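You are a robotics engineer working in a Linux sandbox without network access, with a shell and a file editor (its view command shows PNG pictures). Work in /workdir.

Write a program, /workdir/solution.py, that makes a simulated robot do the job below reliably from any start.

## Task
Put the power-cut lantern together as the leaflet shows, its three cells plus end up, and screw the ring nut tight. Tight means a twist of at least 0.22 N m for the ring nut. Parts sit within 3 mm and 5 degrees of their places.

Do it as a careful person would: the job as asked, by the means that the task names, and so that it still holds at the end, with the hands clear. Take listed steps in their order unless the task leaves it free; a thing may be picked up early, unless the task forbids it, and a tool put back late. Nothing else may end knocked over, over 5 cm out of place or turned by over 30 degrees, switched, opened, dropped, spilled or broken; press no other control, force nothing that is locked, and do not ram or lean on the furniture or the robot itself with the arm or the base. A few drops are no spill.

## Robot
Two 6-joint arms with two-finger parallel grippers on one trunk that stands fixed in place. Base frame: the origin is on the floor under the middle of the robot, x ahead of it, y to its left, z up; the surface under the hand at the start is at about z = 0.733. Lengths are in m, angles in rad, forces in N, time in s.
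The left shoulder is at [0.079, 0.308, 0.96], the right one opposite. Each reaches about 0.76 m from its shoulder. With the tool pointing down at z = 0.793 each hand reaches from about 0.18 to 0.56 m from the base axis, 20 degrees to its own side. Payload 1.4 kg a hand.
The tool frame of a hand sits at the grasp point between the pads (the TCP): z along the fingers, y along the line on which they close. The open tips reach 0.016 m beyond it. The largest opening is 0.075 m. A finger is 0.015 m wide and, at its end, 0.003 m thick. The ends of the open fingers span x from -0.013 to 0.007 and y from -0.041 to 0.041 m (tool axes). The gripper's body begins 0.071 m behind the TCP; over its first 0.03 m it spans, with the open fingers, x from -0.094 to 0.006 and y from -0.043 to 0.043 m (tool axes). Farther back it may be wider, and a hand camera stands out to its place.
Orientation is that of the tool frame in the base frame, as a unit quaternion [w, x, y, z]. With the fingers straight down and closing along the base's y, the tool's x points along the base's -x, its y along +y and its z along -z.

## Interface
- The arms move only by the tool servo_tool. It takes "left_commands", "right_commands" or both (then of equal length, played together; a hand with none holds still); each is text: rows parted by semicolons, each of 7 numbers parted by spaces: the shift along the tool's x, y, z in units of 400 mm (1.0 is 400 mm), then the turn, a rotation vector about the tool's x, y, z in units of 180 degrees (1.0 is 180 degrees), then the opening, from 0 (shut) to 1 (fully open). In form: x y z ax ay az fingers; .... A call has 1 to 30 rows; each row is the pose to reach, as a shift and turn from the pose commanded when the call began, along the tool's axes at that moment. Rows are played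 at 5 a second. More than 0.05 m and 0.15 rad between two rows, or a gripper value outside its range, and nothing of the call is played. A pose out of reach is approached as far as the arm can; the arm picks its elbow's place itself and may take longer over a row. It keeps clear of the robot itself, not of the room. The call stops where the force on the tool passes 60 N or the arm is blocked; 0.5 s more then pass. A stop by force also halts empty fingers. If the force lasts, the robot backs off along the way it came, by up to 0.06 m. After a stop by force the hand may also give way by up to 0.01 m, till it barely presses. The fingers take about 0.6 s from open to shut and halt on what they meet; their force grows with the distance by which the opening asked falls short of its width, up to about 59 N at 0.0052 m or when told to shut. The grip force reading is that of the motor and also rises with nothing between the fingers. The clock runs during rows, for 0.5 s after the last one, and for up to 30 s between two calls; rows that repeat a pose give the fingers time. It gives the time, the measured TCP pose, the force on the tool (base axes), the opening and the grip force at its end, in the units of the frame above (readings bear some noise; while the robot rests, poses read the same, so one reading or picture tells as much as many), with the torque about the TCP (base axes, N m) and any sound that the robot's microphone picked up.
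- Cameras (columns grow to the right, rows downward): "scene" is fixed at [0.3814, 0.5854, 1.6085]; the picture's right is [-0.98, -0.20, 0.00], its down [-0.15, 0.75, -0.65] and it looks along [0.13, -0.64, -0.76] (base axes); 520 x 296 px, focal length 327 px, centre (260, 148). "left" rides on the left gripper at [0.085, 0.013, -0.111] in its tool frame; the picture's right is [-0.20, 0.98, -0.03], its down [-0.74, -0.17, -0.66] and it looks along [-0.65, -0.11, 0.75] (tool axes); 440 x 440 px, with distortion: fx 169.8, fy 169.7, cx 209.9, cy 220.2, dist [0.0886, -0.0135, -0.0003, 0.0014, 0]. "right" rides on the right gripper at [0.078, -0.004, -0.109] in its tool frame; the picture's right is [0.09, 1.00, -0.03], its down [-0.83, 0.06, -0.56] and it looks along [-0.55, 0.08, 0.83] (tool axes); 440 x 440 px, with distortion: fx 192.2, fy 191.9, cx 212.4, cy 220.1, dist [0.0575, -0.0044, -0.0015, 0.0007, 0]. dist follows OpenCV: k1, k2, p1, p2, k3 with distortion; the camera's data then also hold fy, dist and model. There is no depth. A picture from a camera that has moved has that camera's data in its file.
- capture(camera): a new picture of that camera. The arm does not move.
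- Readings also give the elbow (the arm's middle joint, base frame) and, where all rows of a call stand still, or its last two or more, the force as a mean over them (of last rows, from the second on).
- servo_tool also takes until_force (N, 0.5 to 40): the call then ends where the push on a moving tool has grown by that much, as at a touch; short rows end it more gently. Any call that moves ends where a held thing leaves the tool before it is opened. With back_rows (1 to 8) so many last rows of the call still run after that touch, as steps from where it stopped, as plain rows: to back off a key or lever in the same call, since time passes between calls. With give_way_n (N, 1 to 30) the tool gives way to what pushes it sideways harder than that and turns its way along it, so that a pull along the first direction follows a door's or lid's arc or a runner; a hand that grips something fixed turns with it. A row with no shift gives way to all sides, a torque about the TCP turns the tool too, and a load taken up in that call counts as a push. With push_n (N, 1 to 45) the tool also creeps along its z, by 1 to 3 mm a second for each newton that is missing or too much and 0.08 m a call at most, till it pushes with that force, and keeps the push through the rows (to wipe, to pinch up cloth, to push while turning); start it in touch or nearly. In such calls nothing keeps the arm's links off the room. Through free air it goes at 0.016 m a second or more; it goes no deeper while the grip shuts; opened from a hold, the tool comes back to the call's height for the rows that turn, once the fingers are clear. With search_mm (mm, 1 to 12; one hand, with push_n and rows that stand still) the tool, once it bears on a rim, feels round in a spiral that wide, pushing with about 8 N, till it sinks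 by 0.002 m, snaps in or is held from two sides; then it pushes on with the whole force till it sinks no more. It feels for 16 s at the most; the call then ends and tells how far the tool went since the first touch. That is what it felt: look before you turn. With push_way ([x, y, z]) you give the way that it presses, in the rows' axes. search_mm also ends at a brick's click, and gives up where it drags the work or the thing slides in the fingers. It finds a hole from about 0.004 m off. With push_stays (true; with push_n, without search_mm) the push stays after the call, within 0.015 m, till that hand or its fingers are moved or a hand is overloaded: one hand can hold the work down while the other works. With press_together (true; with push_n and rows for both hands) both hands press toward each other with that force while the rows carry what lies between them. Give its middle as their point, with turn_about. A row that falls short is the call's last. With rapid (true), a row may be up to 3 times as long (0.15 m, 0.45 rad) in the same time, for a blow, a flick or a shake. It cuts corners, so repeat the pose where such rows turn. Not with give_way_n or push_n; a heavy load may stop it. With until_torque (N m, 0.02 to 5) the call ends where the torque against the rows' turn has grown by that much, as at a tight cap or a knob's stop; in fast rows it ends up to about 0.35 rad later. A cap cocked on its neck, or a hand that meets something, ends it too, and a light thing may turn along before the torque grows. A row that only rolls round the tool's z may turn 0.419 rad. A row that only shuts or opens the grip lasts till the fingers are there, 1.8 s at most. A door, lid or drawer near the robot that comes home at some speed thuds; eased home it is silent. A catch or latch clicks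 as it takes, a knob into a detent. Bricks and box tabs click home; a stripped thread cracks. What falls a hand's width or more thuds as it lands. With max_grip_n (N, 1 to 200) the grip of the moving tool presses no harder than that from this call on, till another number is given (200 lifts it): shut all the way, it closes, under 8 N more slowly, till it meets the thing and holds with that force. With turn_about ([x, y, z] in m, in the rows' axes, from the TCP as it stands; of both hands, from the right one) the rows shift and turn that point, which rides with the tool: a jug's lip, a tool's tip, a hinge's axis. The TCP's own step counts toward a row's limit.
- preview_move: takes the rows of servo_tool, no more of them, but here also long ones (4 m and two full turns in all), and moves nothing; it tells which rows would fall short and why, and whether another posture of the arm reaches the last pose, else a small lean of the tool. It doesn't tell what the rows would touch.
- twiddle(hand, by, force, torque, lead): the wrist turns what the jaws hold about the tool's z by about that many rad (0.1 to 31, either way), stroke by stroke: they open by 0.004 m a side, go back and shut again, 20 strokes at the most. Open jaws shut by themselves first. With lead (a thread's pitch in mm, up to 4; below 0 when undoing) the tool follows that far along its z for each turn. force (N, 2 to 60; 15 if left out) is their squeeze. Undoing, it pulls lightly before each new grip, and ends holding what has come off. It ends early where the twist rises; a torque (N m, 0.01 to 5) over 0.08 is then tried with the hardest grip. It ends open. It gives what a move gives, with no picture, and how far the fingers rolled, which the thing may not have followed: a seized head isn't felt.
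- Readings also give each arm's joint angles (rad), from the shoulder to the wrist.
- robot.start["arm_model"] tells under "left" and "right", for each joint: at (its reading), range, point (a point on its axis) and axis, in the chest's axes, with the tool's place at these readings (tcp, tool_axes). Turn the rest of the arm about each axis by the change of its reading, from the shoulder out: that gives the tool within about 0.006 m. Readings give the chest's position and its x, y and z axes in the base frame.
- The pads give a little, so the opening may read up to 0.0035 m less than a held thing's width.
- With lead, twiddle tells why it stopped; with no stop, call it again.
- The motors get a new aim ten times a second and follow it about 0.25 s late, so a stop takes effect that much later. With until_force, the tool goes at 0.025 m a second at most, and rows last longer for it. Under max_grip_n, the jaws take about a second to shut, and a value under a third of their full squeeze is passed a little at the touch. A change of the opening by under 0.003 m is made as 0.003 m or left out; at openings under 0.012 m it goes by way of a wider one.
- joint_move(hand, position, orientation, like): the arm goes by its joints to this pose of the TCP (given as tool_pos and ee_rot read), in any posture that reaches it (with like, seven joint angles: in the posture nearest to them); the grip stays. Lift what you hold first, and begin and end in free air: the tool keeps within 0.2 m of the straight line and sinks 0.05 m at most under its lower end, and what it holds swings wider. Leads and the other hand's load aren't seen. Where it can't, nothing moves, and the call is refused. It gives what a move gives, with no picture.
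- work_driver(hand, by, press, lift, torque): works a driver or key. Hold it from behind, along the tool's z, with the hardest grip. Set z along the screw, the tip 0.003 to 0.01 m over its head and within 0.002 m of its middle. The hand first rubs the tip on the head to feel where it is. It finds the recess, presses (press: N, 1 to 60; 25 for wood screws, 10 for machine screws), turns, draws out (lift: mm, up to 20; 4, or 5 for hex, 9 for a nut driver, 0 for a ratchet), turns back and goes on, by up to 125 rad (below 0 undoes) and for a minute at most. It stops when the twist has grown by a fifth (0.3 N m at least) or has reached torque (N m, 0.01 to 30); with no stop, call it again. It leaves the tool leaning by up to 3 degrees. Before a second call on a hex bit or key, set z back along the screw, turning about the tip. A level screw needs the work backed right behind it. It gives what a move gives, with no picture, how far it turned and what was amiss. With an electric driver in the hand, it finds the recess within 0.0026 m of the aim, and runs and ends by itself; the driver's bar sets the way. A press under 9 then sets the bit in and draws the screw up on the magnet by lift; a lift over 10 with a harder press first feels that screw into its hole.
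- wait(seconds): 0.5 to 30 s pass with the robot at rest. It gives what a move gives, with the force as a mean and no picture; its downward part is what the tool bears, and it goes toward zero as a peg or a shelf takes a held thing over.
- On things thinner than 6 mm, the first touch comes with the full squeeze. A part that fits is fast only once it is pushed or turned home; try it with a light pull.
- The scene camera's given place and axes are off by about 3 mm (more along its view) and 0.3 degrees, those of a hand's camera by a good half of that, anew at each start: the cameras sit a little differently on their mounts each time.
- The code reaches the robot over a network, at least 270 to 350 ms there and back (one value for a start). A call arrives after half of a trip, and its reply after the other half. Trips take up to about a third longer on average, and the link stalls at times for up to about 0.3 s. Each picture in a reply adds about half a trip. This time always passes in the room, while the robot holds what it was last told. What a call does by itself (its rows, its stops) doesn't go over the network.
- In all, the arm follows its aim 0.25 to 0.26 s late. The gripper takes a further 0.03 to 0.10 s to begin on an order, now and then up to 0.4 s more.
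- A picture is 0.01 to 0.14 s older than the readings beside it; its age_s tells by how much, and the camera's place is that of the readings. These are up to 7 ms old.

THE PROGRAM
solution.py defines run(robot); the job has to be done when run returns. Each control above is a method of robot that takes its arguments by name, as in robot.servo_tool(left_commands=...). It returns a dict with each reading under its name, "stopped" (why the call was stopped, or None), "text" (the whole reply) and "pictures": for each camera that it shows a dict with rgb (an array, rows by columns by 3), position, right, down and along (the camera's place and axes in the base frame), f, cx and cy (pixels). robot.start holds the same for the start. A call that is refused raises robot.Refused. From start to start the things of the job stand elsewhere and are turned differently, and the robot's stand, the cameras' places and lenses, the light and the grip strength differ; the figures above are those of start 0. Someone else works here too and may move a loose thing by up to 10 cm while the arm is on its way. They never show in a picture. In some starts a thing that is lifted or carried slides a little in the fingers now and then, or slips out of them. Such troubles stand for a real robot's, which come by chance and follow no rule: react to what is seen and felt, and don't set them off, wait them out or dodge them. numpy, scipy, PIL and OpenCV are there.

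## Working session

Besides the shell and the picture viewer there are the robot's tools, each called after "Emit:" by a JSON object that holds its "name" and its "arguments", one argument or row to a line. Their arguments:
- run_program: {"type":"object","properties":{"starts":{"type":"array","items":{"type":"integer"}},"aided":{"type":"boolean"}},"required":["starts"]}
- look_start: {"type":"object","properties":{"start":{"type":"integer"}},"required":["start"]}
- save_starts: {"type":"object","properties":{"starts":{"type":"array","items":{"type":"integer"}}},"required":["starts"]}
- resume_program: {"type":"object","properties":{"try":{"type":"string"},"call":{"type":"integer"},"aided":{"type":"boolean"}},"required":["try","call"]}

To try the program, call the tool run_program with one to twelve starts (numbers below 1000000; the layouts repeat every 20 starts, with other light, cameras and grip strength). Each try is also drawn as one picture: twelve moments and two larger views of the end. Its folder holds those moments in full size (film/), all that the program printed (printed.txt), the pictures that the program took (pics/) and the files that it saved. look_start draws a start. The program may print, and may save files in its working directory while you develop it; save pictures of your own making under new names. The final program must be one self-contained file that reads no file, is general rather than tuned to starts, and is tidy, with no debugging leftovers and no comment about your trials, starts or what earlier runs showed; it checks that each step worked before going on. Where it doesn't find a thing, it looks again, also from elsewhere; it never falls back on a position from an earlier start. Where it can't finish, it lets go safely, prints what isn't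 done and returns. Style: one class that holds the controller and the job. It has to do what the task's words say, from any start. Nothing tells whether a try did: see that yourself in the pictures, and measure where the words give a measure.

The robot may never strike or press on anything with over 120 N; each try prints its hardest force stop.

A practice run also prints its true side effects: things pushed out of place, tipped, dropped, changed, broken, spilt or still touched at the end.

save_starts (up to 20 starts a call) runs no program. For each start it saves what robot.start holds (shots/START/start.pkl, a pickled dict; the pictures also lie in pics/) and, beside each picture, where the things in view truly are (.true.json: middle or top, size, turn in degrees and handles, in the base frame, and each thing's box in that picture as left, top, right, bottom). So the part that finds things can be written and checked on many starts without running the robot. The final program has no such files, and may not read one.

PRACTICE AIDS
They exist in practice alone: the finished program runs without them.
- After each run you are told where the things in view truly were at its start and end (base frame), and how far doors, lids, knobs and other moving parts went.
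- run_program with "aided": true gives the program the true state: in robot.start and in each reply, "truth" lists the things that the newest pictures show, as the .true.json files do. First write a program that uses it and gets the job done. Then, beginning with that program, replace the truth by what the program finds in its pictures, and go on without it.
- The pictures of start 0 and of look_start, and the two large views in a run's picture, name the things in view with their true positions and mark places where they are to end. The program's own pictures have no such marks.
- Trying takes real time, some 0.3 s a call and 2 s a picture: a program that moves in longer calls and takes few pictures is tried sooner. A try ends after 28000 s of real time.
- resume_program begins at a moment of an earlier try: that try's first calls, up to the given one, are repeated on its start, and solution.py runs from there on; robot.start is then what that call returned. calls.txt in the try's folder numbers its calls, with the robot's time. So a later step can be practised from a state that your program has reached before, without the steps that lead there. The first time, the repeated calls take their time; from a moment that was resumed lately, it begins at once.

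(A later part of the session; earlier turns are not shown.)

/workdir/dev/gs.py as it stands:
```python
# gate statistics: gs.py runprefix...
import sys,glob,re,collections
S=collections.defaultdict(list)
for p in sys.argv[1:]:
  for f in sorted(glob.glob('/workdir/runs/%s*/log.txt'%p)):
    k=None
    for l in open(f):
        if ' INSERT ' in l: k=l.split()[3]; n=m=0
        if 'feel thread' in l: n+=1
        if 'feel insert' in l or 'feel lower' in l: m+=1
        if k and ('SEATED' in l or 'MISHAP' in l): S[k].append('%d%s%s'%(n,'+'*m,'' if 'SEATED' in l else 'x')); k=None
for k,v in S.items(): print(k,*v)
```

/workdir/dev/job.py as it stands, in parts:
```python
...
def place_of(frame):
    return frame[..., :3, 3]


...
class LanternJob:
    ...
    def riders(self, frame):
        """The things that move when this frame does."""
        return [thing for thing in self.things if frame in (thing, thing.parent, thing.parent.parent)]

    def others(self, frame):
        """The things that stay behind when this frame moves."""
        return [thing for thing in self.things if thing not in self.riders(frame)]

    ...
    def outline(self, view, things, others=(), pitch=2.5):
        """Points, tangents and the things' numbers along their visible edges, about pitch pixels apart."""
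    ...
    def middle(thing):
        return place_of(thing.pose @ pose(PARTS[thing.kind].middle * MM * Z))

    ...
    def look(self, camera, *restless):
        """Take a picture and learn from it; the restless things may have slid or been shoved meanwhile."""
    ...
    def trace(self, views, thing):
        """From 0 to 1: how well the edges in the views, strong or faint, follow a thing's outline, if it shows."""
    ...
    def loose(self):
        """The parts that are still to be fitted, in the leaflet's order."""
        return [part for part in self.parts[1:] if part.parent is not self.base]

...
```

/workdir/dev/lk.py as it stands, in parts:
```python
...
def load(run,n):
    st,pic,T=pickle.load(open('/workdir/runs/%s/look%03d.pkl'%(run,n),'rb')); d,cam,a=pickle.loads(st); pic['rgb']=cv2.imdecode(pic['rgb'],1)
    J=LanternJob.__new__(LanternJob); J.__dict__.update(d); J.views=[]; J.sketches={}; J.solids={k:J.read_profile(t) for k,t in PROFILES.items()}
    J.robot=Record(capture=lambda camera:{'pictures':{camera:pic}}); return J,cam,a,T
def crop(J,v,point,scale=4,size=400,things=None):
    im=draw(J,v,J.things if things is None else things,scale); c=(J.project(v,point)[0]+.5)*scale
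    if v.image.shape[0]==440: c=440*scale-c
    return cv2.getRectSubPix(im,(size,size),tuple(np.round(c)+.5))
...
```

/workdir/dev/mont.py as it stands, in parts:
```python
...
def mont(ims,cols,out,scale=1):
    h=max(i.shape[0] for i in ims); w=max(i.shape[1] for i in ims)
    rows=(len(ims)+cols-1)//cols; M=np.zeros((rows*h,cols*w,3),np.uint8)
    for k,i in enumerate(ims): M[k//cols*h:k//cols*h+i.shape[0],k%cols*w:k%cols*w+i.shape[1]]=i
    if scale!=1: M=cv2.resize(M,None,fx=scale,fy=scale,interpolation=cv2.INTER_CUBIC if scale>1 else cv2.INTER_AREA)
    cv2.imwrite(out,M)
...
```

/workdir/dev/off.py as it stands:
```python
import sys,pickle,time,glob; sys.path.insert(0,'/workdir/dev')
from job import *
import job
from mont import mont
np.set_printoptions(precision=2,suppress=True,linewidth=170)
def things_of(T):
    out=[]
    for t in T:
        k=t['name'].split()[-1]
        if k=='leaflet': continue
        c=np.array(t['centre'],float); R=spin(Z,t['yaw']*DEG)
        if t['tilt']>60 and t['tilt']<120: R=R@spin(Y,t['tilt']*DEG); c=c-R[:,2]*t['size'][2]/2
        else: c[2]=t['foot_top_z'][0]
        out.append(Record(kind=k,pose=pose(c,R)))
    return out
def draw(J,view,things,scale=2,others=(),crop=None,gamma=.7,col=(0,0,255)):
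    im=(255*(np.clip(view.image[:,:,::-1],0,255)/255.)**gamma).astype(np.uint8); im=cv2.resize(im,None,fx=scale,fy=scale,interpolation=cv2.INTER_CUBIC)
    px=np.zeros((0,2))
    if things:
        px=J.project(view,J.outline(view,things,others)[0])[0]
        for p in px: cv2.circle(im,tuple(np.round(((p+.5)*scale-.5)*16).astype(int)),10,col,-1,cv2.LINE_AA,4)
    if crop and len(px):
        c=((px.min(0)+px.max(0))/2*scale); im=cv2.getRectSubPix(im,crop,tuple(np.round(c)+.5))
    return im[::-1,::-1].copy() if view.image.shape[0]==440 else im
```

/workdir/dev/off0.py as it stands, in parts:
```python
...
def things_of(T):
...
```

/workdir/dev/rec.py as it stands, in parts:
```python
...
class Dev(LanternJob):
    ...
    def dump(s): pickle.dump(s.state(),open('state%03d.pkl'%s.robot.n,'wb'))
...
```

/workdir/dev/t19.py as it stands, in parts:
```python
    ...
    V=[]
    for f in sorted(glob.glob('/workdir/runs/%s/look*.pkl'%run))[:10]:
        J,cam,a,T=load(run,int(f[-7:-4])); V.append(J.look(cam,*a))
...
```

```bash
cd /workdir/dev; sed -n 205,226p ../runs/026_start14/log.txt | cut -c1-220; S=2 python3 lk.py 026_start14 179 188; cat lk.py
```

```text
#176 t415 TRACE housing 0.8098918687741926
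#176 t415 SEATED housing  rel 0.0 0.3 -0.2 tilt -0.1 0.2
#176 t415 STEP
#176 t415 PICK tower left angle 35 [0.3965 0.1587 0.7523]
#177 t423 r travel park miss -0.3 -0.7 -0.8 lift 0.00 w 47.0 Fz -2 Mz -0.03 
#178 t428 l travel pick miss -0.6 -0.3 1.3 lift 0.00 w 42.2 Fz 2 Mz 0.05 
#179 t428 look left fix 2.9 -0.9 -0.7   [ to*59 gl4 ba67 ]  CATCH table 
#179 t428 MISHAP the globe isn't where it was advance > pick > check
#181 t431 STEP
#181 t431 SURVEY [('globe', np.int64(2))] []
#182 t436 l travel look_about miss 0.8 0.8 -0.1 lift 0.00 w 54.2 Fz -2 Mz -0.02 
#183 t436 look left fix 0.5 0.4 1.6   [ ba80 ] 
#184 t438 r travel look_about miss 0.2 0.1 -0.4 lift 0.00 w 59.0 Fz -3 Mz 0.04 
#185 t438 look right fix -0.2 0.6 0.2   [ ba77 ] 
#186 t438 look scene fix -0.1 0.1 -0.0   [ ba67 ] 
#186 t438 PICK tower left angle 35 [0.3969 0.1593 0.7523]
#187 t444 l travel pick miss -0.4 -0.4 1.2 lift 0.00 w 41.2 Fz 3 Mz 0.00 
#188 t444 look left fix 1.9 -0.6 -0.8   [ to*59 gl9 ba66 ] 
#188 t444 MISHAP the globe isn't where it was advance > pick > check
#190 t448 STEP
#190 t448 SURVEY [('globe', np.int64(2))] []
#191 t452 l travel look_about miss 1.3 0.1 0.1 lift 0.00 w 53.1 Fz -2 Mz 0.01 
# offline re-run of a recorded look: lk.py run n n n ... -> /tmp/a.png (crops round the base / load)
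from off import *
def load(run,n):
    st,pic,T=pickle.load(open('/workdir/runs/%s/look%03d.pkl'%(run,n),'rb')); d,cam,a=pickle.loads(st); pic['rgb']=cv2.imdecode(pic['rgb'],1)
    J=LanternJob.__new__(LanternJob); J.__dict__.update(d); J.views=[]; J.sketches={}; J.solids={k:J.read_profile(t) for k,t in PROFILES.items()}
    J.robot=Record(capture=lambda camera:{'pictures':{camera:pic}}); return J,cam,a,T
def crop(J,v,point,scale=4,size=400,things=None):
    im=draw(J,v,J.things if things is None else things,scale); c=(J.project(v,point)[0]+.5)*scale
    if v.image.shape[0]==440: c=440*scale-c
    return cv2.getRectSubPix(im,(size,size),tuple(np.round(c)+.5))
if __name__=='__main__':
    import os; ims=[]; sc=int(os.environ.get('S',3))
    for n in sys.argv[2:]:
        J,cam,a,T=load(sys.argv[1],int(n)); v=J.look(cam,*a); t=next(filter(J.holder,J.things),a[0] if a else J.things[-1])
        for th in ([None,[]] if os.environ.get('RAW') else [None]):
            im=crop(J,v,place_of(t.pose),sc,things=th); cv2.putText(im,n,(3,14),0,.5,(0,255,255)); ims.append(im)
    mont(ims,min(4,len(ims)),'/tmp/a.png')
```

View /tmp/a.png

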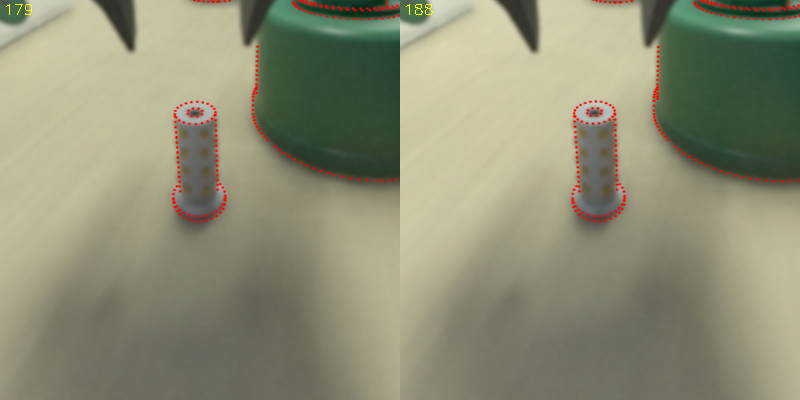

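```bash
cd /workdir/dev; cat > t20.py <<'E'
from lk import *
ims=[]
for run,n in [(a.split(':')[0],int(a.split(':')[1])) for a in sys.argv[2:]]:
    J,cam,a,T=load(run,n); v=J.look(cam,*a); t=min((t for t in J.things if t.kind==sys.argv[1]),key=lambda t:J.trace([v],t) or 9)
    for th in [None,[]]:
        im=crop(J,v,J.middle(t),4,things=th); cv2.putText(im,'%s %d %.2f'%(run,n,J.trace([v],t) or -1),(3,14),0,.5,(0,255,255)); ims.append(im)
mont(ims,4,'/tmp/a.png')
E
grep -B1 MISHAP ../runs/026_start24/log.txt | cut -c1-200
```

```text
#41 t143 look right fix -0.7 -0.2 1.2   [ ce*86 ba-2 ] 
#41 t143 MISHAP the base isn't where it was advance > pick > check
--
#103 t296 look right fix 0.4 -0.6 0.2  rel -0.4 -0.0 -0.1 tilt 0.3 -0.1  true 0 0 0 [ gl13 ba69 ce*76 ] 
#103 t296 MISHAP the globe isn't where it was advance > insert > check
--
#117 t321 look right fix -0.1 0.5 -0.1  rel -0.8 0.8 26.2 tilt -0.0 -0.2  true -1 0 26 [ gl-3 ba71 ce*80 ] 
#117 t321 MISHAP the globe isn't where it was advance > insert > thread > check
--
#305 t741 look right fix -1.5 -0.1 0.9   [ ba71 nu*4 ]  CATCH nut -2 -16 18/-9 0 -8
#305 t741 MISHAP the nut isn't where it was advance > put_down > check
```

```bash
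cd /workdir/dev; python3 t20.py globe 026_start14:179 026_start14:188 026_start24:103 026_start24:117; sed -n '/^#285 /,/^#330 /p' ../runs/026_start24/log.txt | cut -c1-170
```

```text
(no output)
```

View /tmp/a.png

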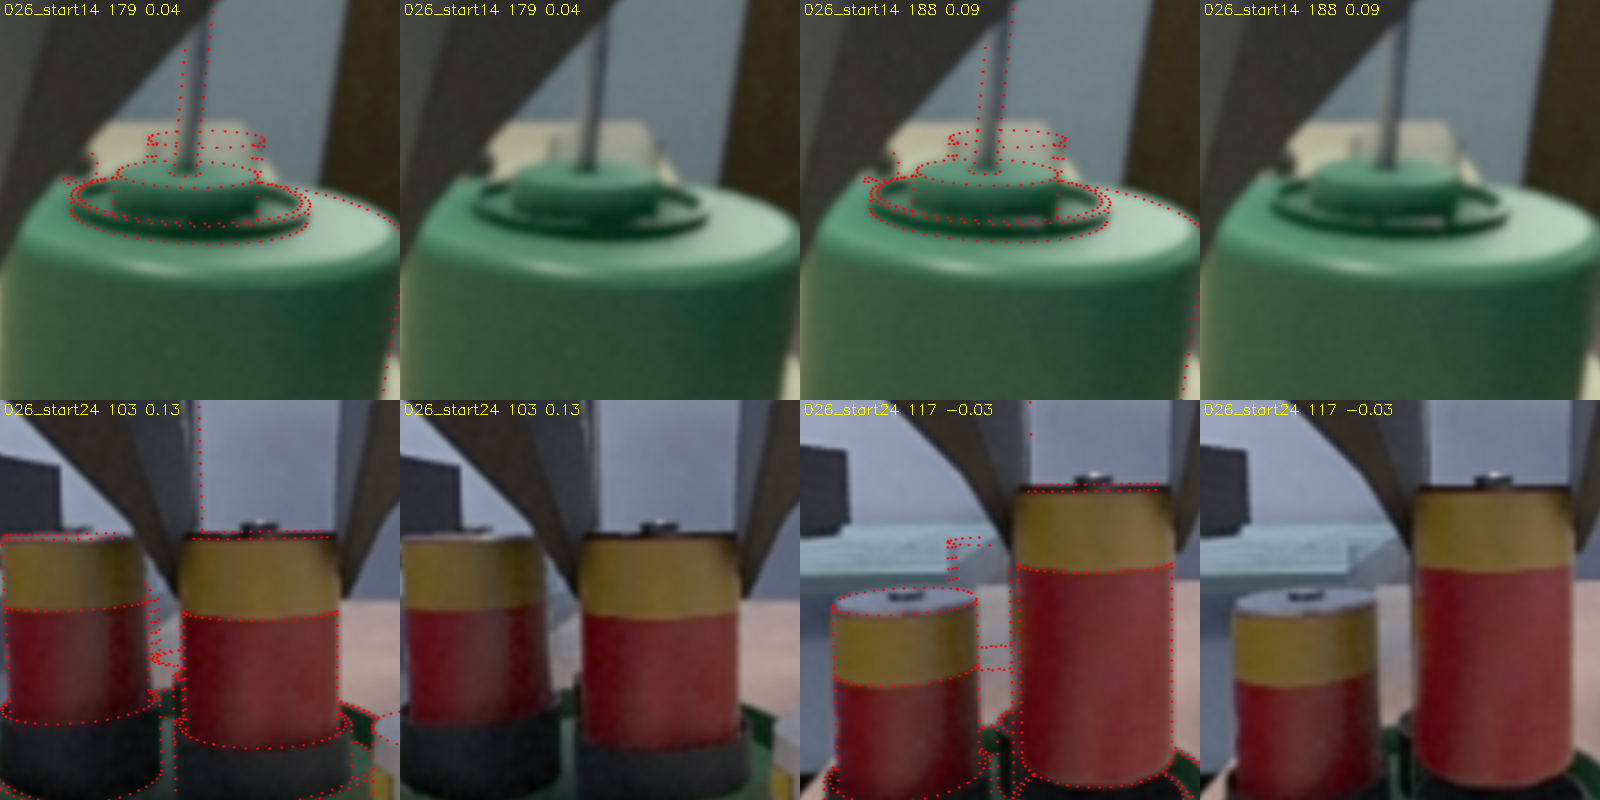

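```bash
cd /workdir/dev; cat > t21.py <<'E'
from lk import *
import glob,re
rows=[]
for d in sorted(glob.glob('/workdir/runs/'+sys.argv[1])):
    run=d.split('/')[-1]
    for f in sorted(glob.glob(d+'/look*.pkl')):
        n=int(re.findall(r'look(\d+)',f)[0]); J,cam,a,T=load(run,n)
        if not J.loose(): continue
        try: v=J.look(cam,*a)
        except Exception as e: print(run,n,repr(e)); continue
        TT=things_of(T)
        for t in J.things:
            if t.parent is J.table and (x:=J.trace([v],t)) is not None:
                n1=len(J.outline(v,J.riders(t),J.others(t),3)[0])
                w=Record(**v.__dict__); w.screens=np.zeros((0,4)); w.image=np.zeros((9999,9999,0)); w.centre=v.centre+4000
                n0=len(J.outline(w,J.riders(t),(),3)[0])
                err=min([norm(J.middle(t)-J.middle(q)) for q in TT if q.kind==t.kind]+[9])
                rows.append((run,n,cam.name,t.kind,t in a,x,n1,n0,err,norm(J.middle(t)-place_of(v.pose))))
pickle.dump(rows,open('/tmp/tr_%s.pkl'%sys.argv[2],'wb'))
E
(timeout 550 python3 t21.py '026_start[12][147]' a &  timeout 550 python3 t21.py '026_start[13][958]' b; wait); awk '/^#28[0-9] /,/^#33[0-9] /' ../runs/026_start24/log.txt | cut -c1-170 | head -70
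```

```text
#280 t685 r slide settle miss -0.9 0.2 -0.1 lift 0.67 w 35.0 Fz 1 Mz 0.06  rel -0.9 0.3 44.4 tilt 0.0 -0.1
#281 t692 r feel thread miss 0.6 0.3 0.8 lift 0.67 w 35.0 Fz 2 Mz 0.00  rel 0.6 0.2 26.4 tilt 0.0 0.3
#282 t694 r slide lower miss -1.0 0.4 5.6 lift 0.67 w 35.0 Fz 7 Mz -0.03  rel -0.8 0.5 -0.4 tilt -0.3 -0.0
#283 t694 look right fix 0.5 -0.1 -0.6  rel -0.0 0.4 -1.0 tilt -0.5 -0.2  true -1 0 -1 [ ba65 hd*79 ] 
#284 t694 look left fix -0.1 0.2 0.1  rel -0.2 0.2 -0.8 tilt -0.4 -0.2  true 0 0 -1 [ ba56 hd83 ] 
#286 t700 r slide release miss -0.3 0.3 -0.1 lift 0.00 w 46.2 Fz -3 Mz -0.06  rel -0.0 -0.0 0.0 tilt -0.0 -0.0
#287 t700 look left fix -0.1 0.1 0.3  rel -0.3 0.2 -0.1 tilt 0.0 -0.1  true 0 0 0 [ ba*58 ] 
#288 t700 look right fix -0.7 -0.4 0.8  rel -0.5 -0.1 -0.3 tilt -0.1 -0.2  true 0 0 0 [ ba74 ] 
#288 t700 TRACE hood 0.7903372736706182
#288 t700 SEATED hood  rel -0.5 -0.1 -0.3 tilt -0.1 -0.2
#288 t700 STEP
#288 t700 PICK nut right angle 115 [ 0.5856 -0.2061  0.7427]
#289 t708 l travel park miss -0.0 -0.2 0.4 lift 0.00 w 46.8 Fz -2 Mz -0.03 
#290 t714 r travel pick miss -0.1 0.0 0.3 lift 0.00 w 50.1 Fz 2 Mz -0.07 
#291 t714 look right fix -0.5 0.7 -0.1   [ nu*78 ] 
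#292 t717 r slide pick miss 6.0 0.1 5.8 lift 0.00 w 50.1 Fz 2 Mz -0.07 
#293 t717 look right fix 0.1 0.3 -0.1   [ nu*77 ] 
#294 t720 r slide settle miss 0.1 -0.6 -0.3 lift 0.00 w 50.1 Fz 2 Mz -0.01 
#295 t722 grip 27.2
#296 t725 r slide hoist miss -1.7 -0.4 -3.7 lift 0.20 w 27.2 Fz -3 Mz -0.03 
#297 t725 look right fix -0.0 -0.0 -0.0   [ nu*88 ] 
#297 t725 PUT nut right [ 0.3731 -0.144   0.7427] [0.866 0.5   0.   ]
#298 t729 r travel bring miss 2.2 0.5 0.1 lift 0.31 w 27.2 Fz -1 Mz 0.04 
#299 t729 look right fix -1.2 -0.7 -0.2   [ ba76 nu*86 ] 
#300 t733 r slide put_down miss -1.9 -0.7 -0.1 lift 0.34 w 26.9 Fz 1 Mz -0.02 
#301 t733 look right fix 0.9 -0.5 -0.3   [ ba85 nu*84 ] 
#302 t736 r slide put_down miss -1.4 -0.6 4.1 lift 0.34 w 26.9 Fz 7 Mz -0.01 
#304 t741 r slide release miss -0.6 1.4 -0.3 lift 0.00 w 50.1 Fz -3 Mz -0.09 
#305 t741 look right fix -1.5 -0.1 0.9   [ ba71 nu*4 ]  CATCH nut -2 -16 18/-9 0 -8
#305 t741 MISHAP the nut isn't where it was advance > put_down > check
#307 t744 STEP
#307 t744 SURVEY [('nut', 2)] []
#308 t746 l travel look_about miss 0.4 -0.2 0.1 lift 0.00 w 58.8 Fz 2 Mz 0.01 
#309 t746 look left fix -0.1 0.3 0.4   [ ba54 ] 
#310 t751 r travel look_about miss 0.4 0.9 -0.8 lift 0.00 w 61.9 Fz -3 Mz -0.02 
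#311 t751 look right fix -0.5 -0.5 0.3   [ ba62 ] 
#312 t751 look scene fix -0.0 0.0 0.1   [  ] 
#313 t756 l travel look_about miss -0.1 -0.4 -0.2 lift 0.00 w 58.8 Fz -2 Mz -0.08 
#314 t756 look left fix 0.1 -1.4 -0.7   [ ba59 ] 
#315 t761 r travel look_about miss -1.1 -0.4 -0.9 lift 0.00 w 61.9 Fz -2 Mz 0.07 
#316 t761 look right fix 0.2 1.3 -0.7   [ ba63 ] 
#316 t761 search nut False 0.30 [ 0.3862 -0.1446  0.7366] [0. 0. 1.]
#316 t761 search nut True 0.45 [ 0.3824 -0.1471  0.7427] [0.8437 0.5368 0.    ]
#316 t761 PICK nut right angle 80 [ 0.3824 -0.1471  0.7427]
#317 t774 l travel park miss 1.3 0.7 1.0 lift 0.00 w 58.8 Fz 2 Mz 0.05 
#318 t778 r travel pick miss 0.3 -0.9 1.1 lift 0.00 w 50.1 Fz 1 Mz -0.05 
#319 t778 look right fix -0.5 -1.0 0.5   [ ba92 nu*73 ] 
#320 t782 r slide pick miss 0.1 1.8 -1.2 lift 0.00 w 50.1 Fz 1 Mz 0.02 
#321 t782 look right fix -0.7 -0.5 0.2   [ ba90 nu*73 ] 
#322 t785 r slide settle miss 0.5 -1.0 0.8 lift 0.00 w 50.1 Fz 3 Mz 0.05 
#323 t787 grip 26.3
#324 t790 r slide hoist miss -1.3 0.0 -2.6 lift 0.20 w 26.3 Fz -3 Mz 0.03 
#325 t790 look right fix -0.3 0.5 0.4   [ ba93 nu*69 ] 
#325 t790 INSERT nut right
#327 t799 r travel bring miss 2.1 -0.1 1.9 lift 0.24 w 26.3 Fz -1 Mz -0.06  rel 2.7 0.5 39.2 tilt -0.1 -0.1
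#328 t799 look right fix -1.2 1.2 0.7  rel 1.5 2.1 39.9 tilt 0.1 0.3  true 2 1 40 [ ba*79 nu*76 ]  CATCH table 
#329 t804 l travel watch miss -0.6 -0.9 1.4 lift 0.00 w 58.8 Fz -1 Mz 0.05  rel 1.0 2.6 40.5 tilt 0.0 0.2
#330 t804 look left fix -0.4 0.5 0.6  rel 0.8 2.1 40.5 tilt 0.0 0.2  true 1 1 40 [ ba*63 ] 
```

```bash
cd /workdir/dev; cat > t22.py <<'E'
import pickle,numpy as np
R=pickle.load(open('/tmp/tr_a.pkl','rb'))+pickle.load(open('/tmp/tr_b.pkl','rb'))
print(len(R))
for k in ['base','cell','housing','tower','globe','hood','nut']:
    for lo,hi in [(0,.25),(.25,.5),(.5,.75),(.75,2)]:
        x=np.array([r[5] for r in R if r[3]==k and r[8]<.012 and lo<=r[6]/max(r[7],1)<hi])
        if len(x): print(k,lo,len(x),np.round(np.percentile(x,[0,1,5,50]),2),(x<.28).sum(),(x<.1).sum())
print('moved'); 
for r in R:
    if .012<r[8]<9: print(r[0][4:],*r[1:5],'%.2f %d/%d err %.3f d %.2f'%r[5:])
print('not in truth',np.round(sorted(r[5] for r in R if r[8]==9)[:20],2))
E
python3 t22.py
```

```text
Traceback (most recent call last):
  File "/workdir/dev/t22.py", line 2, in <module>
    R=pickle.load(open('/tmp/tr_a.pkl','rb'))+pickle.load(open('/tmp/tr_b.pkl','rb'))
                  ~~~~^^^^^^^^^^^^^^^^^^^^^^
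FileNotFoundError: [Errno 2] No such file or directory: '/tmp/tr_a.pkl'
```

```bash
cd /workdir/dev; grep -n -B14 -A12 "blocked" ../runs/026_start35/log.txt | cut -c1-210 | head -70; grep -h SCREW ../runs/026_*/log.txt; python3 gs.py 026
```

```text
32-#18 t76 r travel look_about miss -0.2 -0.1 0.0 lift 0.00 w 75.1 Fz 2 Mz 0.05 
33-#19 t76 look right fix -0.5 0.9 0.4   [ ba71 ] 
34-#19 t76 PICK base right angle 55 [ 0.6253 -0.0344  0.741 ]
35-#20 t92 l travel park miss 0.8 0.0 -1.0 lift 0.00 w 75.1 Fz 2 Mz 0.05 
36-#21 t97 r travel pick miss 0.3 -1.9 -2.0 lift 0.00 w 35.9 Fz -0 Mz -0.09 
37-#22 t97 look right fix -0.9 -0.2 -1.6   [ ba*83 ]  CATCH table 
38-#23 t100 r slide pick miss -0.2 1.2 -1.8 lift 0.00 w 35.9 Fz 0 Mz -0.09 
39-#24 t100 look right fix 0.4 0.2 -0.4   [ ba*82 ] 
40-#25 t103 r slide settle miss -0.9 1.2 -0.1 lift 0.00 w 35.9 Fz 0 Mz -0.06 
41-#26 t105 r slide settle miss 1.6 1.8 3.0 lift 0.00 w 35.9 Fz -0 Mz 0.04 
42-#27 t107 r slide settle miss -0.7 0.7 -2.2 lift 0.00 w 35.9 Fz 1 Mz 0.05 
43-#28 t109 r slide settle miss 0.1 0.6 -1.0 lift 0.00 w 35.9 Fz -3 Mz 0.13 
44-#29 t112 grip 5.7
45-#30 t114 r slide hoist miss -8.7 -4.4 -34.7 lift 4.30 w 5.7 Fz -12 Mz 0.01 
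46:#31 !! stops so far: 1 / stopped in row 7 (right hand): the arm was blocked; the commanded pose is now the measured one
47-#32 !! stops so far: 1
48-#33 !! stops so far: 1
49-#33 t120 r slide hoist miss -14.0 -6.7 -38.4 lift 0.00 w 5.7 Fz -2 Mz 0.00 
50:#33 t120 MISHAP stopped in row 7 (right hand): the arm was blocked; the commanded pose is now the measured one advance > pick > hoist > slide > follow > play
51-#34 !! stops so far: 1
52-#35 !! stops so far: 1
53-#35 t122 grip 5.7
54-#36 !! stops so far: 1
55-#36 t125 r slide hoist miss -16.5 -7.3 -33.8 lift 4.30 w 5.7 Fz -14 Mz 0.05 
56-#37 !! stops so far: 1
57-#37 t128 r slide hoist miss -8.5 -3.7 -20.3 lift 6.00 w 5.7 Fz -15 Mz -0.01 
58-#38 !! stops so far: 1
59-#38 t129 r slide hoist miss -3.7 -1.5 -15.0 lift 7.64 w 5.7 Fz -11 Mz 0.05 
60:#39 !! stops so far: 2 / stopped in row 5 (right hand): the arm was blocked; the commanded pose is now the measured one
61-#40 !! stops so far: 2
62-#41 !! stops so far: 2
63-#41 t134 r slide hoist miss -21.1 -9.3 -36.0 lift 0.00 w 5.7 Fz -3 Mz -0.01 
64-#41 t134 STEP
65-#41 t134 PUT base right [0.36   0.06   0.7212] [0. 0. 1.]
66-#42 !! stops so far: 2
67-#42 t151 r travel bring miss -20.8 -19.4 -31.2 lift 0.00 w 5.7 Fz 1 Mz -0.09 
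68-#43 t151 look right fix 0.3 -1.4 -1.6   [ ho15 ba*36 ]  CATCH table 
69-#44 !! stops so far: 2
70-#44 t154 r slide put_down miss -17.4 -4.5 -4.9 lift 2.73 w 5.7 Fz 3 Mz 0.02 
71-#45 t154 look right fix -0.9 -0.5 1.0   [ ba*45 ] 
72-#46 !! stops so far: 2
#300 t734 SCREW right 10.0 110.0 -80.0 [ 0.4814 -0.1811  0.7373]
#316 t851 SCREW left 5.0 90.0 -130.0 [0.4612 0.1395 0.7265]
#334 t855 SCREW left 0.0 95.0 -125.0 [0.4607 0.2037 0.7332]
#341 t824 SCREW left 5.0 70.0 -155.0 [0.3744 0.0259 0.7286]
#334 t885 SCREW left 0.0 80.0 -145.0 [0.4028 0.0797 0.7283]
#302 t791 SCREW left 0.0 70.0 -155.0 [0.3257 0.0516 0.7212]
#285 t697 SCREW left 30.0 30.0 -85.0 [0.5047 0.0824 0.731 ]
cell 1 1 1 1 1 2 1 1 1 1 1 1 1 1x 0x 1 1 1 1 1 1 1 1 1 1 2
housing 3 3 2 3 2 3 3+ 3
tower 2 1 1 1 1 1 2
globe 1 1 2 1 2 1 1
hood 1 2 2 1 1 1 1
nut 2 1 1 1 1 2 1
```

```bash
cd /workdir; cat src/30_kin.py src/35_motion.py; cd dev; (nohup python3 t21.py '026_start[12][147]' a >/tmp/a.log 2>&1 & nohup python3 t21.py '026_start[13][958]' b >/tmp/b.log 2>&1 &) 
```

```text
    # ---------------------------------------------------------------- kinematics

    @staticmethod
    def chain(joints):
        """From the arm's root: the tool's pose, and the places and axes of the six joints."""
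        swing, shoulder, elbow, pitch, yaw, roll = np.asarray(joints).T
        slope = shoulder + elbow + pitch - np.pi / 2
        fore, zero = shoulder + elbow - FOREARM_BEND, 0 * swing
        out = np.cumsum([zero, SHOULDER + zero, UPPER_ARM * np.sin(shoulder),
                         FOREARM * np.sin(fore), WRIST * np.cos(slope), zero], 0)
        up = np.cumsum([zero, zero, UPPER_ARM * np.cos(shoulder),
                        FOREARM * np.cos(fore), -WRIST * np.sin(slope), zero], 0)
        places = np.stack([out * np.cos(swing), out * np.sin(swing), up], -1)
        plane = spin(Z, swing) @ spin(Y, slope)
        axes = plane @ spin(Z, yaw) @ spin(X, roll) @ TOOL_AHEAD
        hinges = np.array([Z + places[0], plane @ Y, plane @ Y, plane @ Y, plane @ Z, axes @ Z])
        return pose(places[5] + axes @ WRIST_TO_TCP, axes), places, hinges

    @staticmethod
    def unchain(tool):
        """The joint angles for a pose from the arm's root; beyond reach, those of a straight arm."""
        centre = place_of(tool) - axes_of(tool) @ WRIST_TO_TCP
        swing = np.arctan2(centre[..., 1], centre[..., 0])
        rest = spin(Z, -swing) @ axes_of(tool) @ TOOL_AHEAD.T
        slope = (np.arctan2(-rest[..., 2, 0], rest[..., 0, 0]) + 2) % (2 * np.pi) - 2
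        yaw = np.arcsin(np.clip(rest[..., 1, 0], -1, 1))
        roll = np.arctan2(-rest[..., 1, 2], rest[..., 1, 1])
        out = np.hypot(centre[..., 0], centre[..., 1]) - SHOULDER - WRIST * np.cos(slope)
        up = centre[..., 2] + WRIST * np.sin(slope)
        cosine = (out ** 2 + up ** 2 - UPPER_ARM ** 2 - FOREARM ** 2) / (2 * UPPER_ARM * FOREARM)
        fold = np.arccos(np.clip(cosine, -1, 1))
        shoulder = np.arctan2(out, up) - np.arctan2(FOREARM * np.sin(fold),
                                                    UPPER_ARM + FOREARM * np.cos(fold))
        elbow = fold + FOREARM_BEND
        return np.stack([swing, shoulder, elbow, slope + np.pi / 2 - shoulder - elbow, yaw, roll], -1)

    def jacobian(self, joints, point=ORIGIN):
        """How a point of the tool shifts, and the tool turns, with each joint."""
        tool, places, hinges = self.chain(joints)
        shifts = np.cross(hinges, place_of(tool) + axes_of(tool) @ point - places)
        return np.moveaxis(np.concatenate([shifts, hinges], -1), 0, -1)

    def leverage(self, angles):
        """The lever arm of the hand's weight about each joint."""
        return -self.jacobian(angles, HAND_MIDDLE)[..., 2, :]

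    def bend(self, arm, angles):
        """By how much the links truly stand off the angles that are read."""
        return arm.offsets + JOINT_FLEX * np.tanh(self.leverage(angles) / FLEX_LEVER)

    def hand_at(self, arm, angles):
        """The true pose of the tool at these angles."""
        return arm.root.pose @ self.chain(angles + self.bend(arm, angles))[0] @ arm.hand.local

    def solve(self, arm, tools):
        """The angles that truly bring the tool to these poses, and how far inside their limits they are."""
        joints = self.unchain(inverse(arm.root.pose) @ tools @ inverse(arm.hand.local))
        angles = joints - self.bend(arm, joints - arm.offsets)
        plain = self.unchain(pose(-arm.origin) @ tools)
        lowest, highest = np.minimum.reduce([angles, joints, plain]), np.maximum(angles, plain)
        return angles, np.minimum(lowest - JOINT_LOW, JOINT_HIGH - highest).min(-1)

    def read_pose(self, arm):
        w, x, y, z = self.reply[arm.name + "_ee_rot"]
        return pose(self.reply[arm.name + "_tool_pos"], Rotation.from_quat([x, y, z, w]).as_matrix())

    def read_joints(self, arm):
        """The motors' angles as read, sharpened by the finer reading of the tool's pose."""
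        swing, shoulder, _, elbow, pitch, yaw, roll = self.reply[arm.name + "_joint angles"]
        joints = np.array([-arm.side * swing, shoulder, elbow, pitch,
                           arm.side * (yaw - np.pi / 2), -arm.side * roll])
        read, tool = self.read_pose(arm), pose(arm.origin) @ self.chain(joints)[0]
        weight = np.array([10, 10, 10, 1, 1, 1])
        miss = weight * np.r_[place_of(read) - place_of(tool), twist(axes_of(read) @ axes_of(tool).T)]
        slopes = weight[:, None] * self.jacobian(joints)
        return joints + np.linalg.solve(slopes.T @ slopes + np.eye(6), slopes.T @ miss)

    def width(self, arm):
        return self.reply[arm.name + "_width"]

    # ---------------------------------------------------------------- moving

    def play(self, arm, commands, **options):
        """Send joint commands to the servo as rows, and take in the readings."""
        for part in np.array_split(commands, (len(commands) + 29) // 30):
            steps = step_of(inverse(self.chain(arm.command)[0]) @ self.chain(part)[0])
            rows = np.c_[steps[:, :3] / 0.4, steps[:, 3:] / np.pi,
                         np.full(len(part), arm.opening / FULL_OPENING)]
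            text = ";".join(" ".join(f"{value:.7f}" for value in row) for row in rows)
            self.reply, arm.command = self.robot.servo_tool(**{arm.name + "_commands": text}, **options), part[-1]
            if trouble := self.reply["stopped"]:
                self.hold_still(self.other(arm))
            elif "out of reach" in self.reply["text"]:
                trouble = f"a pose is beyond the {arm.name} arm's reach"
            if trouble:
                self.hold_still(arm)
                break
        for each in self.arms:
            self.track(each)
        self.refresh()
        if trouble:
            raise RuntimeError(trouble)

    def hold_still(self, arm):
        """Command the pose that is read, so that the command is known again."""
        arm.command, arm.way, arm.lift = self.read_joints(arm), np.zeros(6), 0.0
        with suppress(self.robot.Refused):
            self.reply = self.robot.joint_move(
                hand=arm.name, position=self.reply[arm.name + "_tool_pos"],
                orientation=self.reply[arm.name + "_ee_rot"], like=self.reply[arm.name + "_joint angles"])

    def track(self, arm):
        """Follow the motors' readings; the farther they went, the less the hand's last error counts."""
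        motors = self.read_joints(arm)
        moved, arm.motors = motors - arm.motors, motors
        arm.angles = np.clip(arm.angles, motors - JOINT_PLAY, motors + JOINT_PLAY)
        kept = np.exp(-norm(moved) / 1.5)
        arm.hand.local = nudge(kept * step_of(arm.hand.local))
        self.doubt[arm.hand.slots] *= kept
        self.doubt[:, arm.hand.slots] *= kept
        wander = 1 + 0.2 * norm(place_of(arm.root.pose) - arm.origin) / MM
        self.doubt[arm.hand.slots, arm.hand.slots] += (1 - kept ** 2) * np.diag(np.repeat([wander, 0.25], 3) * MM_DEG) ** 2

    def bearing(self, arm, angles):
        """By how much each joint yields to a newton of weight at the fingers."""
        return JOINT_GIVE * self.jacobian(angles + arm.offsets, PAD)[..., 2, :]

    def lag(self, angles):
        """How far friction keeps each motor behind its command."""
        return JOINT_LAG + JOINT_DRAG * np.abs(self.leverage(angles))

    def follow(self, arm, path, lift=None, **options):
        """Lead the links along a path of angles, one row each, ahead by what friction, play and the load take."""
        at = turned = arm.angles
        lead = arm.command - at - arm.lift * self.bearing(arm, at) - arm.way * self.lag(at)
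        arm.lift = arm.lift if lift is None else lift
        commands = [arm.command]
        for target, lag, borne in zip(path, self.lag(path), arm.lift * self.bearing(arm, path)):
            way = np.sign(target - at)
            moves = np.abs(target - at) > np.where(way == arm.way, 0, 0.002)
            turns = moves & (way != arm.way)
            turned, arm.way = np.where(turns, at, turned), np.where(turns, way, arm.way)
            lead = np.where(turns | (np.abs(target - arm.angles) > 0.1), arm.way * JOINT_PLAY - JOINT_SAG, lead)
            ahead = lead + arm.way * lag + borne
            if len(commands) == 1 and turns.any():
                commands += list(arm.command + np.outer([0.45, 0.95], at + ahead - arm.command))
            at = np.where(moves, target, at)
            commands.append(np.clip(at + ahead, JOINT_LOW - 0.07, JOINT_HIGH + 0.07))
        rows = [np.linspace(begin, end, int(self.length(begin, end) / 1.3) + 2)[1:]
                for begin, end in zip(commands, commands[1:] + commands[-1:])]
        arm.angles = turned
        self.play(arm, np.vstack(rows), **options)

    def weigh(self, arm):
        """After a move through free air: learn the load's weight from how far the joints have yielded."""
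        bearing = self.bearing(arm, arm.angles)
        miss = arm.command - arm.motors + JOINT_SAG - arm.way * self.lag(arm.angles) - arm.lift * bearing
        arm.lift = max(arm.lift + (bearing @ miss) / (bearing @ bearing + 0.02 ** 2), 0)

    def length(self, begin, end):
        """The way between two postures, in rows of an easy pace."""
        tools = self.chain(np.linspace(begin, end, 6))[0]
        steps = step_of(inverse(tools[:-1]) @ tools[1:])
        return 5 * max(norm(steps[:, :3], axis=1).max() / 0.035, norm(steps[:, 3:], axis=1).max() / 0.11)

    @staticmethod
    def eased(rows):
        """Shares of a way that begin and end gently, and are nowhere longer than one in rows."""
        shares = np.linspace(0, 1, int(1.3 * rows) + 4)[1:]
        return shares - 0.55 * np.sin(2 * np.pi * shares) / (2 * np.pi) - 0.25 * np.sin(4 * np.pi * shares) / (4 * np.pi)

    def slide(self, arm, tool, pace=0.015, **options):
        """Bring the tool to a pose along a straight line, by up to pace in a row."""
        step = step_of(inverse(arm.hand.pose) @ tool)
        shares = self.eased(max(norm(step[:3]) / pace, norm(step[3:]) / 0.1))
        path, slack = self.solve(arm, arm.hand.pose @ nudge(np.outer(shares, step)))
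        if slack[-1] < -0.1:
            raise RuntimeError(f"a pose is beyond the {arm.name} arm's reach")
        self.follow(arm, path, **options)

    def set_fingers(self, arm, opening, force=200):
        """Open or shut the fingers; a call that is cut short is made once more."""
        arm.opening = opening
        with suppress(RuntimeError):
            return self.play(arm, np.tile(arm.command, (2, 1)), max_grip_n=force)
        return self.play(arm, np.tile(arm.command, (2, 1)), max_grip_n=force)
```

```bash
cd /workdir; sed -n 72,100p runs/026_start35/log.txt | grep -v "stops so far" | cut -c1-150; for f in runs/02[3-6]_*/log.txt; do awk -v f=$f '/PICK base/{p=1; print f, $0} p&&/hoist|travel bring/{print} /travel bring/{p=0}' $f; done | cut -c1-120 | head -120
```

```text
#46 t158 r slide put_down miss -14.8 7.3 9.6 lift 2.73 w 5.7 Fz 8 Mz 0.00 
#48 t163 r slide release miss 4.9 -2.9 0.0 lift 0.00 w 35.9 Fz -3 Mz -0.06 
#49 t163 look right fix 3.2 1.1 1.4   [ ba*2 ]  CATCH table  CATCH base -14 -19 -2/-0 0 -20
#49 t163 MISHAP the base isn't where it was advance > put_down > check
#51 t167 STEP
#51 t167 SURVEY [('housing', np.int64(1)), ('base', 2)] []
#52 t169 l travel look_about miss 1.3 0.4 1.3 lift 0.00 w 75.1 Fz 1 Mz -0.09 
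#53 t169 look left fix 0.8 0.7 1.1   [ ho29 gl27 ba-6 ] 
#54 t176 r travel look_about miss 0.5 0.4 -0.5 lift 0.00 w 47.8 Fz -2 Mz 0.00 
#55 t176 look right fix -1.0 0.3 1.3   [ ho29 to26 ba12 ] 
#56 t176 look scene fix -0.7 -1.9 2.1   [ ba21 ] 
#57 t181 l travel look_about miss -0.9 -0.2 -0.1 lift 0.00 w 75.1 Fz -2 Mz -0.01 
#58 t181 look left fix -0.5 -3.8 -0.5   [  ] 
#59 t186 r travel look_about miss -1.4 0.3 -1.0 lift 0.00 w 47.8 Fz -2 Mz 0.06 
#60 t186 look right fix 0.6 1.0 0.4   [ ho24 ] 
#60 t186 search housing False 0.47 [ 0.3785 -0.0826  0.7546] [0. 0. 1.]
#60 t186 search housing True 0.23 [ 0.3579 -0.0967  0.7731] [-0.9271  0.3747  0.    ]
#60 t186 search base False 0.39 [0.3257 0.0524 0.7396] [0. 0. 1.]
#60 t186 search tower False 0.39 [0.3866 0.2173 0.7446] [0. 0. 1.]
#60 t186 search tower True 0.24 [0.3893 0.2334 0.7311] [0.1607 0.987  0.    ]
runs/024_start2/log.txt #20 t69 PICK base right angle 50 [ 0.5318 -0.0338  0.7496]
#28 t99 r slide hoist miss -14.8 -7.8 -32.1 lift 1.20 w 5.7 Fz -8 Mz 0.00 
#30 t105 r travel bring miss -4.4 -1.9 -6.4 lift 3.58 w 5.7 Fz -6 Mz 0.06 
runs/024_start9/log.txt #21 t68 PICK base right angle 55 [0.6465 0.0018 0.7554]
#30 t98 r slide hoist miss -9.7 -4.8 -30.9 lift 1.20 w 5.8 Fz -7 Mz -0.06 
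#32 t102 r travel bring miss -6.6 -1.6 -11.8 lift 2.84 w 5.8 Fz -5 Mz 0.07 
runs/025_start10/log.txt #19 t67 PICK base left angle 50 [0.5991 0.0826 0.7427]
#27 t95 l slide hoist miss 2.9 0.0 2.6 lift 4.30 w 5.7 Fz -6 Mz -0.02 
#29 t100 l travel bring miss -1.0 -1.0 -0.3 lift 3.76 w 5.7 Fz -4 Mz 0.05 
runs/025_start14/log.txt #19 t60 PICK base right angle 45 [ 0.568  -0.0205  0.7461]
#28 t90 r slide hoist miss -3.8 -2.6 -12.6 lift 4.30 w 5.7 Fz -8 Mz 0.06 
#30 t94 r travel bring miss -1.2 -1.3 -5.4 lift 4.72 w 5.7 Fz -5 Mz -0.06 
runs/025_start15/log.txt #19 t64 PICK base right angle 50 [ 0.6305 -0.0298  0.7421]
#27 t92 r slide hoist miss 2.3 3.6 2.9 lift 4.30 w 5.8 Fz -6 Mz -0.06 
#29 t98 r travel bring miss 1.6 2.5 9.2 lift 4.05 w 5.8 Fz -3 Mz -0.07 
runs/025_start17/log.txt #21 t64 PICK base right angle 50 [ 0.5478 -0.148   0.7562]
#31 t91 r slide hoist miss -5.6 -1.8 -11.6 lift 4.30 w 5.8 Fz -8 Mz 0.00 
#33 t94 r travel bring miss -2.7 -0.0 -2.2 lift 4.81 w 5.8 Fz -6 Mz -0.04 
runs/025_start17/log.txt #141 t341 PICK base right angle 55 [ 0.5504 -0.1483  0.7575]
#150 t372 r slide hoist miss -6.8 -3.2 -16.9 lift 6.30 w 5.8 Fz -11 Mz -0.07 
#152 t376 r travel bring miss -4.0 -0.6 -7.0 lift 6.86 w 5.8 Fz -9 Mz 0.11 
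runs/025_start19/log.txt #20 t73 PICK base left angle 55 [0.6693 0.1029 0.7445]
#29 t102 l slide hoist miss -0.8 0.8 -6.3 lift 4.30 w 5.6 Fz -7 Mz -0.06 
#31 t107 l travel bring miss 1.2 -0.1 -4.2 lift 4.48 w 5.6 Fz -6 Mz -0.08 
runs/025_start3/log.txt #19 t61 PICK base right angle 50 [ 0.6565 -0.0904  0.7407]
#27 t87 r slide hoist miss -10.5 -3.6 -32.8 lift 4.30 w 5.7 Fz -12 Mz -0.06 
#29 t93 r travel bring miss -10.8 1.7 -16.7 lift 5.26 w 5.7 Fz -7 Mz 0.08 
runs/026_start14/log.txt #19 t67 PICK base right angle 45 [ 0.5673 -0.0209  0.7462]
#30 t106 r slide hoist miss -4.1 -1.4 -11.1 lift 4.30 w 5.7 Fz -8 Mz -0.01 
#31 t108 r slide hoist miss 0.5 1.9 1.7 lift 4.72 w 5.7 Fz -6 Mz -0.05 
#33 t113 r travel bring miss 0.2 0.1 -3.3 lift 5.02 w 5.7 Fz -4 Mz 0.08 
runs/026_start17/log.txt #21 t70 PICK base right angle 45 [ 0.5473 -0.1483  0.7562]
#29 t103 r slide hoist miss -4.3 -1.6 -12.8 lift 4.30 w 5.8 Fz -8 Mz -0.07 
#30 t105 r slide hoist miss -3.1 -1.3 -2.8 lift 4.89 w 5.8 Fz -9 Mz -0.06 
#32 t109 r travel bring miss -0.3 0.9 -3.0 lift 5.38 w 5.8 Fz -4 Mz -0.09 
runs/026_start19/log.txt #21 t84 PICK base left angle 55 [0.6694 0.1032 0.7449]
#29 t114 l slide hoist miss 0.4 -0.0 -7.1 lift 4.30 w 5.4 Fz -7 Mz 0.04 
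#31 t119 l travel bring miss 1.7 -1.3 -3.8 lift 4.32 w 5.4 Fz -5 Mz -0.06 
runs/026_start19/log.txt #68 t215 PICK base left angle 35 [0.5389 0.1229 0.7455]
#77 t252 l slide hoist miss -1.5 -0.0 -6.9 lift 5.30 w 5.6 Fz -9 Mz 0.02 
#79 t259 l travel bring miss 0.5 1.1 -4.4 lift 5.39 w 5.6 Fz -6 Mz 0.03 
runs/026_start21/log.txt #20 t80 PICK base left angle 65 [0.7221 0.1297 0.751 ]
#28 t111 l slide hoist miss 2.4 -0.1 5.2 lift 4.30 w 5.6 Fz -6 Mz 0.07 
#30 t118 l travel bring miss 1.4 0.2 3.2 lift 3.72 w 5.6 Fz -1 Mz -0.03 
runs/026_start24/log.txt #19 t75 PICK base right angle 50 [ 0.5698 -0.0263  0.748 ]
#28 t111 r slide hoist miss -12.5 -6.7 -33.9 lift 4.30 w 5.6 Fz -11 Mz -0.04 
#29 t113 r slide hoist miss -3.5 -1.6 -2.1 lift 5.45 w 5.6 Fz -11 Mz -0.03 
#32 t123 r travel bring miss -0.6 -1.6 -8.3 lift 6.48 w 5.6 Fz -7 Mz -0.03 
runs/026_start27/log.txt #37 t153 PICK base left angle 35 [0.5189 0.051  0.7473]
#45 t204 l slide hoist miss 4.5 -2.3 5.8 lift 4.30 w 5.5 Fz -6 Mz -0.01 
#47 t208 l travel bring miss 3.3 -0.8 4.1 lift 4.03 w 5.5 Fz -2 Mz -0.08 
runs/026_start35/log.txt #19 t76 PICK base right angle 55 [ 0.6253 -0.0344  0.741 ]
#30 t114 r slide hoist miss -8.7 -4.4 -34.7 lift 4.30 w 5.7 Fz -12 Mz 0.01 
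#33 t120 r slide hoist miss -14.0 -6.7 -38.4 lift 0.00 w 5.7 Fz -2 Mz 0.00 
#33 t120 MISHAP stopped in row 7 (right hand): the arm was blocked; the commanded pose is now the measured one advance >
#36 t125 r slide hoist miss -16.5 -7.3 -33.8 lift 4.30 w 5.7 Fz -14 Mz 0.05 
#37 t128 r slide hoist miss -8.5 -3.7 -20.3 lift 6.00 w 5.7 Fz -15 Mz -0.01 
#38 t129 r slide hoist miss -3.7 -1.5 -15.0 lift 7.64 w 5.7 Fz -11 Mz 0.05 
#41 t134 r slide hoist miss -21.1 -9.3 -36.0 lift 0.00 w 5.7 Fz -3 Mz -0.01 
#42 t151 r travel bring miss -20.8 -19.4 -31.2 lift 0.00 w 5.7 Fz 1 Mz -0.09 
runs/026_start38/log.txt #21 t78 PICK base right angle 65 [ 0.6804 -0.0077  0.7496]
#31 t114 r slide hoist miss -2.5 -0.4 -9.1 lift 4.30 w 5.7 Fz -8 Mz 0.05 
#32 t115 r slide hoist miss -0.7 0.8 0.1 lift 4.10 w 5.7 Fz -8 Mz 0.08 
#34 t120 r travel bring miss -1.8 2.5 -3.4 lift 4.18 w 5.7 Fz -5 Mz 0.07 
```

```bash
cd /workdir; sed -n 29,41p runs/026_start35/calls.txt | cut -c1-600; grep -l blocked runs/*/log.txt runs/*/printed.txt; grep -h -B3 -A2 "!!.*blocked" runs/0[12][0-5]*/log.txt runs/01[6-9]*/log.txt | cut -c1-170 | head -50
```

```text
29 111.9 s servo_tool
30 114.4 s servo_tool
31 117.4 s servo_tool
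32 118.5 s joint_move
33 119.6 s joint_move
34 121.0 s servo_tool
35 122.2 s servo_tool
36 124.9 s servo_tool
37 127.6 s servo_tool
38 129.4 s servo_tool
39 131.8 s servo_tool
40 132.9 s joint_move
41 134.0 s joint_move
runs/025_start10/log.txt
runs/025_start15/log.txt
runs/026_start35/log.txt
runs/020_start12/printed.txt
runs/025_start10/printed.txt
runs/025_start15/printed.txt
runs/026_start35/printed.txt
#450 t1112 r circle wind miss -1.8 -2.9 -6.7 lift -14.00 w 26.7 Fz 12 Mz 0.07 
#451 t1115 r circle wind miss -1.5 -2.6 -7.5 lift -14.00 w 26.7 Fz 14 Mz 0.21 
#452 t1118 r circle wind miss -4.9 -2.5 -16.9 lift -21.50 w 26.7 Fz 21 Mz 0.32 
#453 !! stops so far: 1 / stopped in row 7 (right hand): the arm was blocked; the commanded pose is now the measured one
#453 t1120 r circle wind miss 0.3 -1.5 -2.4 lift 0.00 w 26.7 Fz 2 Mz -0.07 
#453 t1120 MISHAP stopped in row 7 (right hand): the arm was blocked; the commanded pose is now the measured one advance > screw > wind > circle > follow > play
--
#474 t1167 grip 26.0
#475 !! stops so far: 1
#475 t1170 r circle wind miss -4.4 -8.4 -9.5 lift -30.00 w 26.0 Fz 30 Mz 0.42 
#476 !! stops so far: 2 / stopped in row 5 (right hand): the arm was blocked; the commanded pose is now the measured one
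#476 t1172 r circle wind miss -0.4 -7.0 6.3 lift 0.00 w 26.0 Fz 2 Mz -0.04 
#476 t1172 MISHAP stopped in row 5 (right hand): the arm was blocked; the commanded pose is now the measured one advance > screw > wind > circle > follow > play
--
#435 t1067 r circle wind miss -3.4 -7.5 -3.8 lift -14.00 w 26.2 Fz 13 Mz 0.28 
#436 t1069 r circle wind miss -9.0 -9.9 -15.9 lift -29.00 w 26.2 Fz 24 Mz 0.37 
#437 t1072 r circle wind miss -13.9 -8.5 -16.0 lift -30.00 w 26.2 Fz 26 Mz 0.40 
#438 !! stops so far: 1 / stopped in row 7 (right hand): the arm was blocked; the commanded pose is now the measured one
#438 t1074 r circle wind miss -11.9 -4.3 -3.0 lift 0.00 w 26.2 Fz 3 Mz 0.10 
#438 t1074 MISHAP stopped in row 7 (right hand): the arm was blocked; the commanded pose is now the measured one advance > screw > wind > circle > follow > play
```

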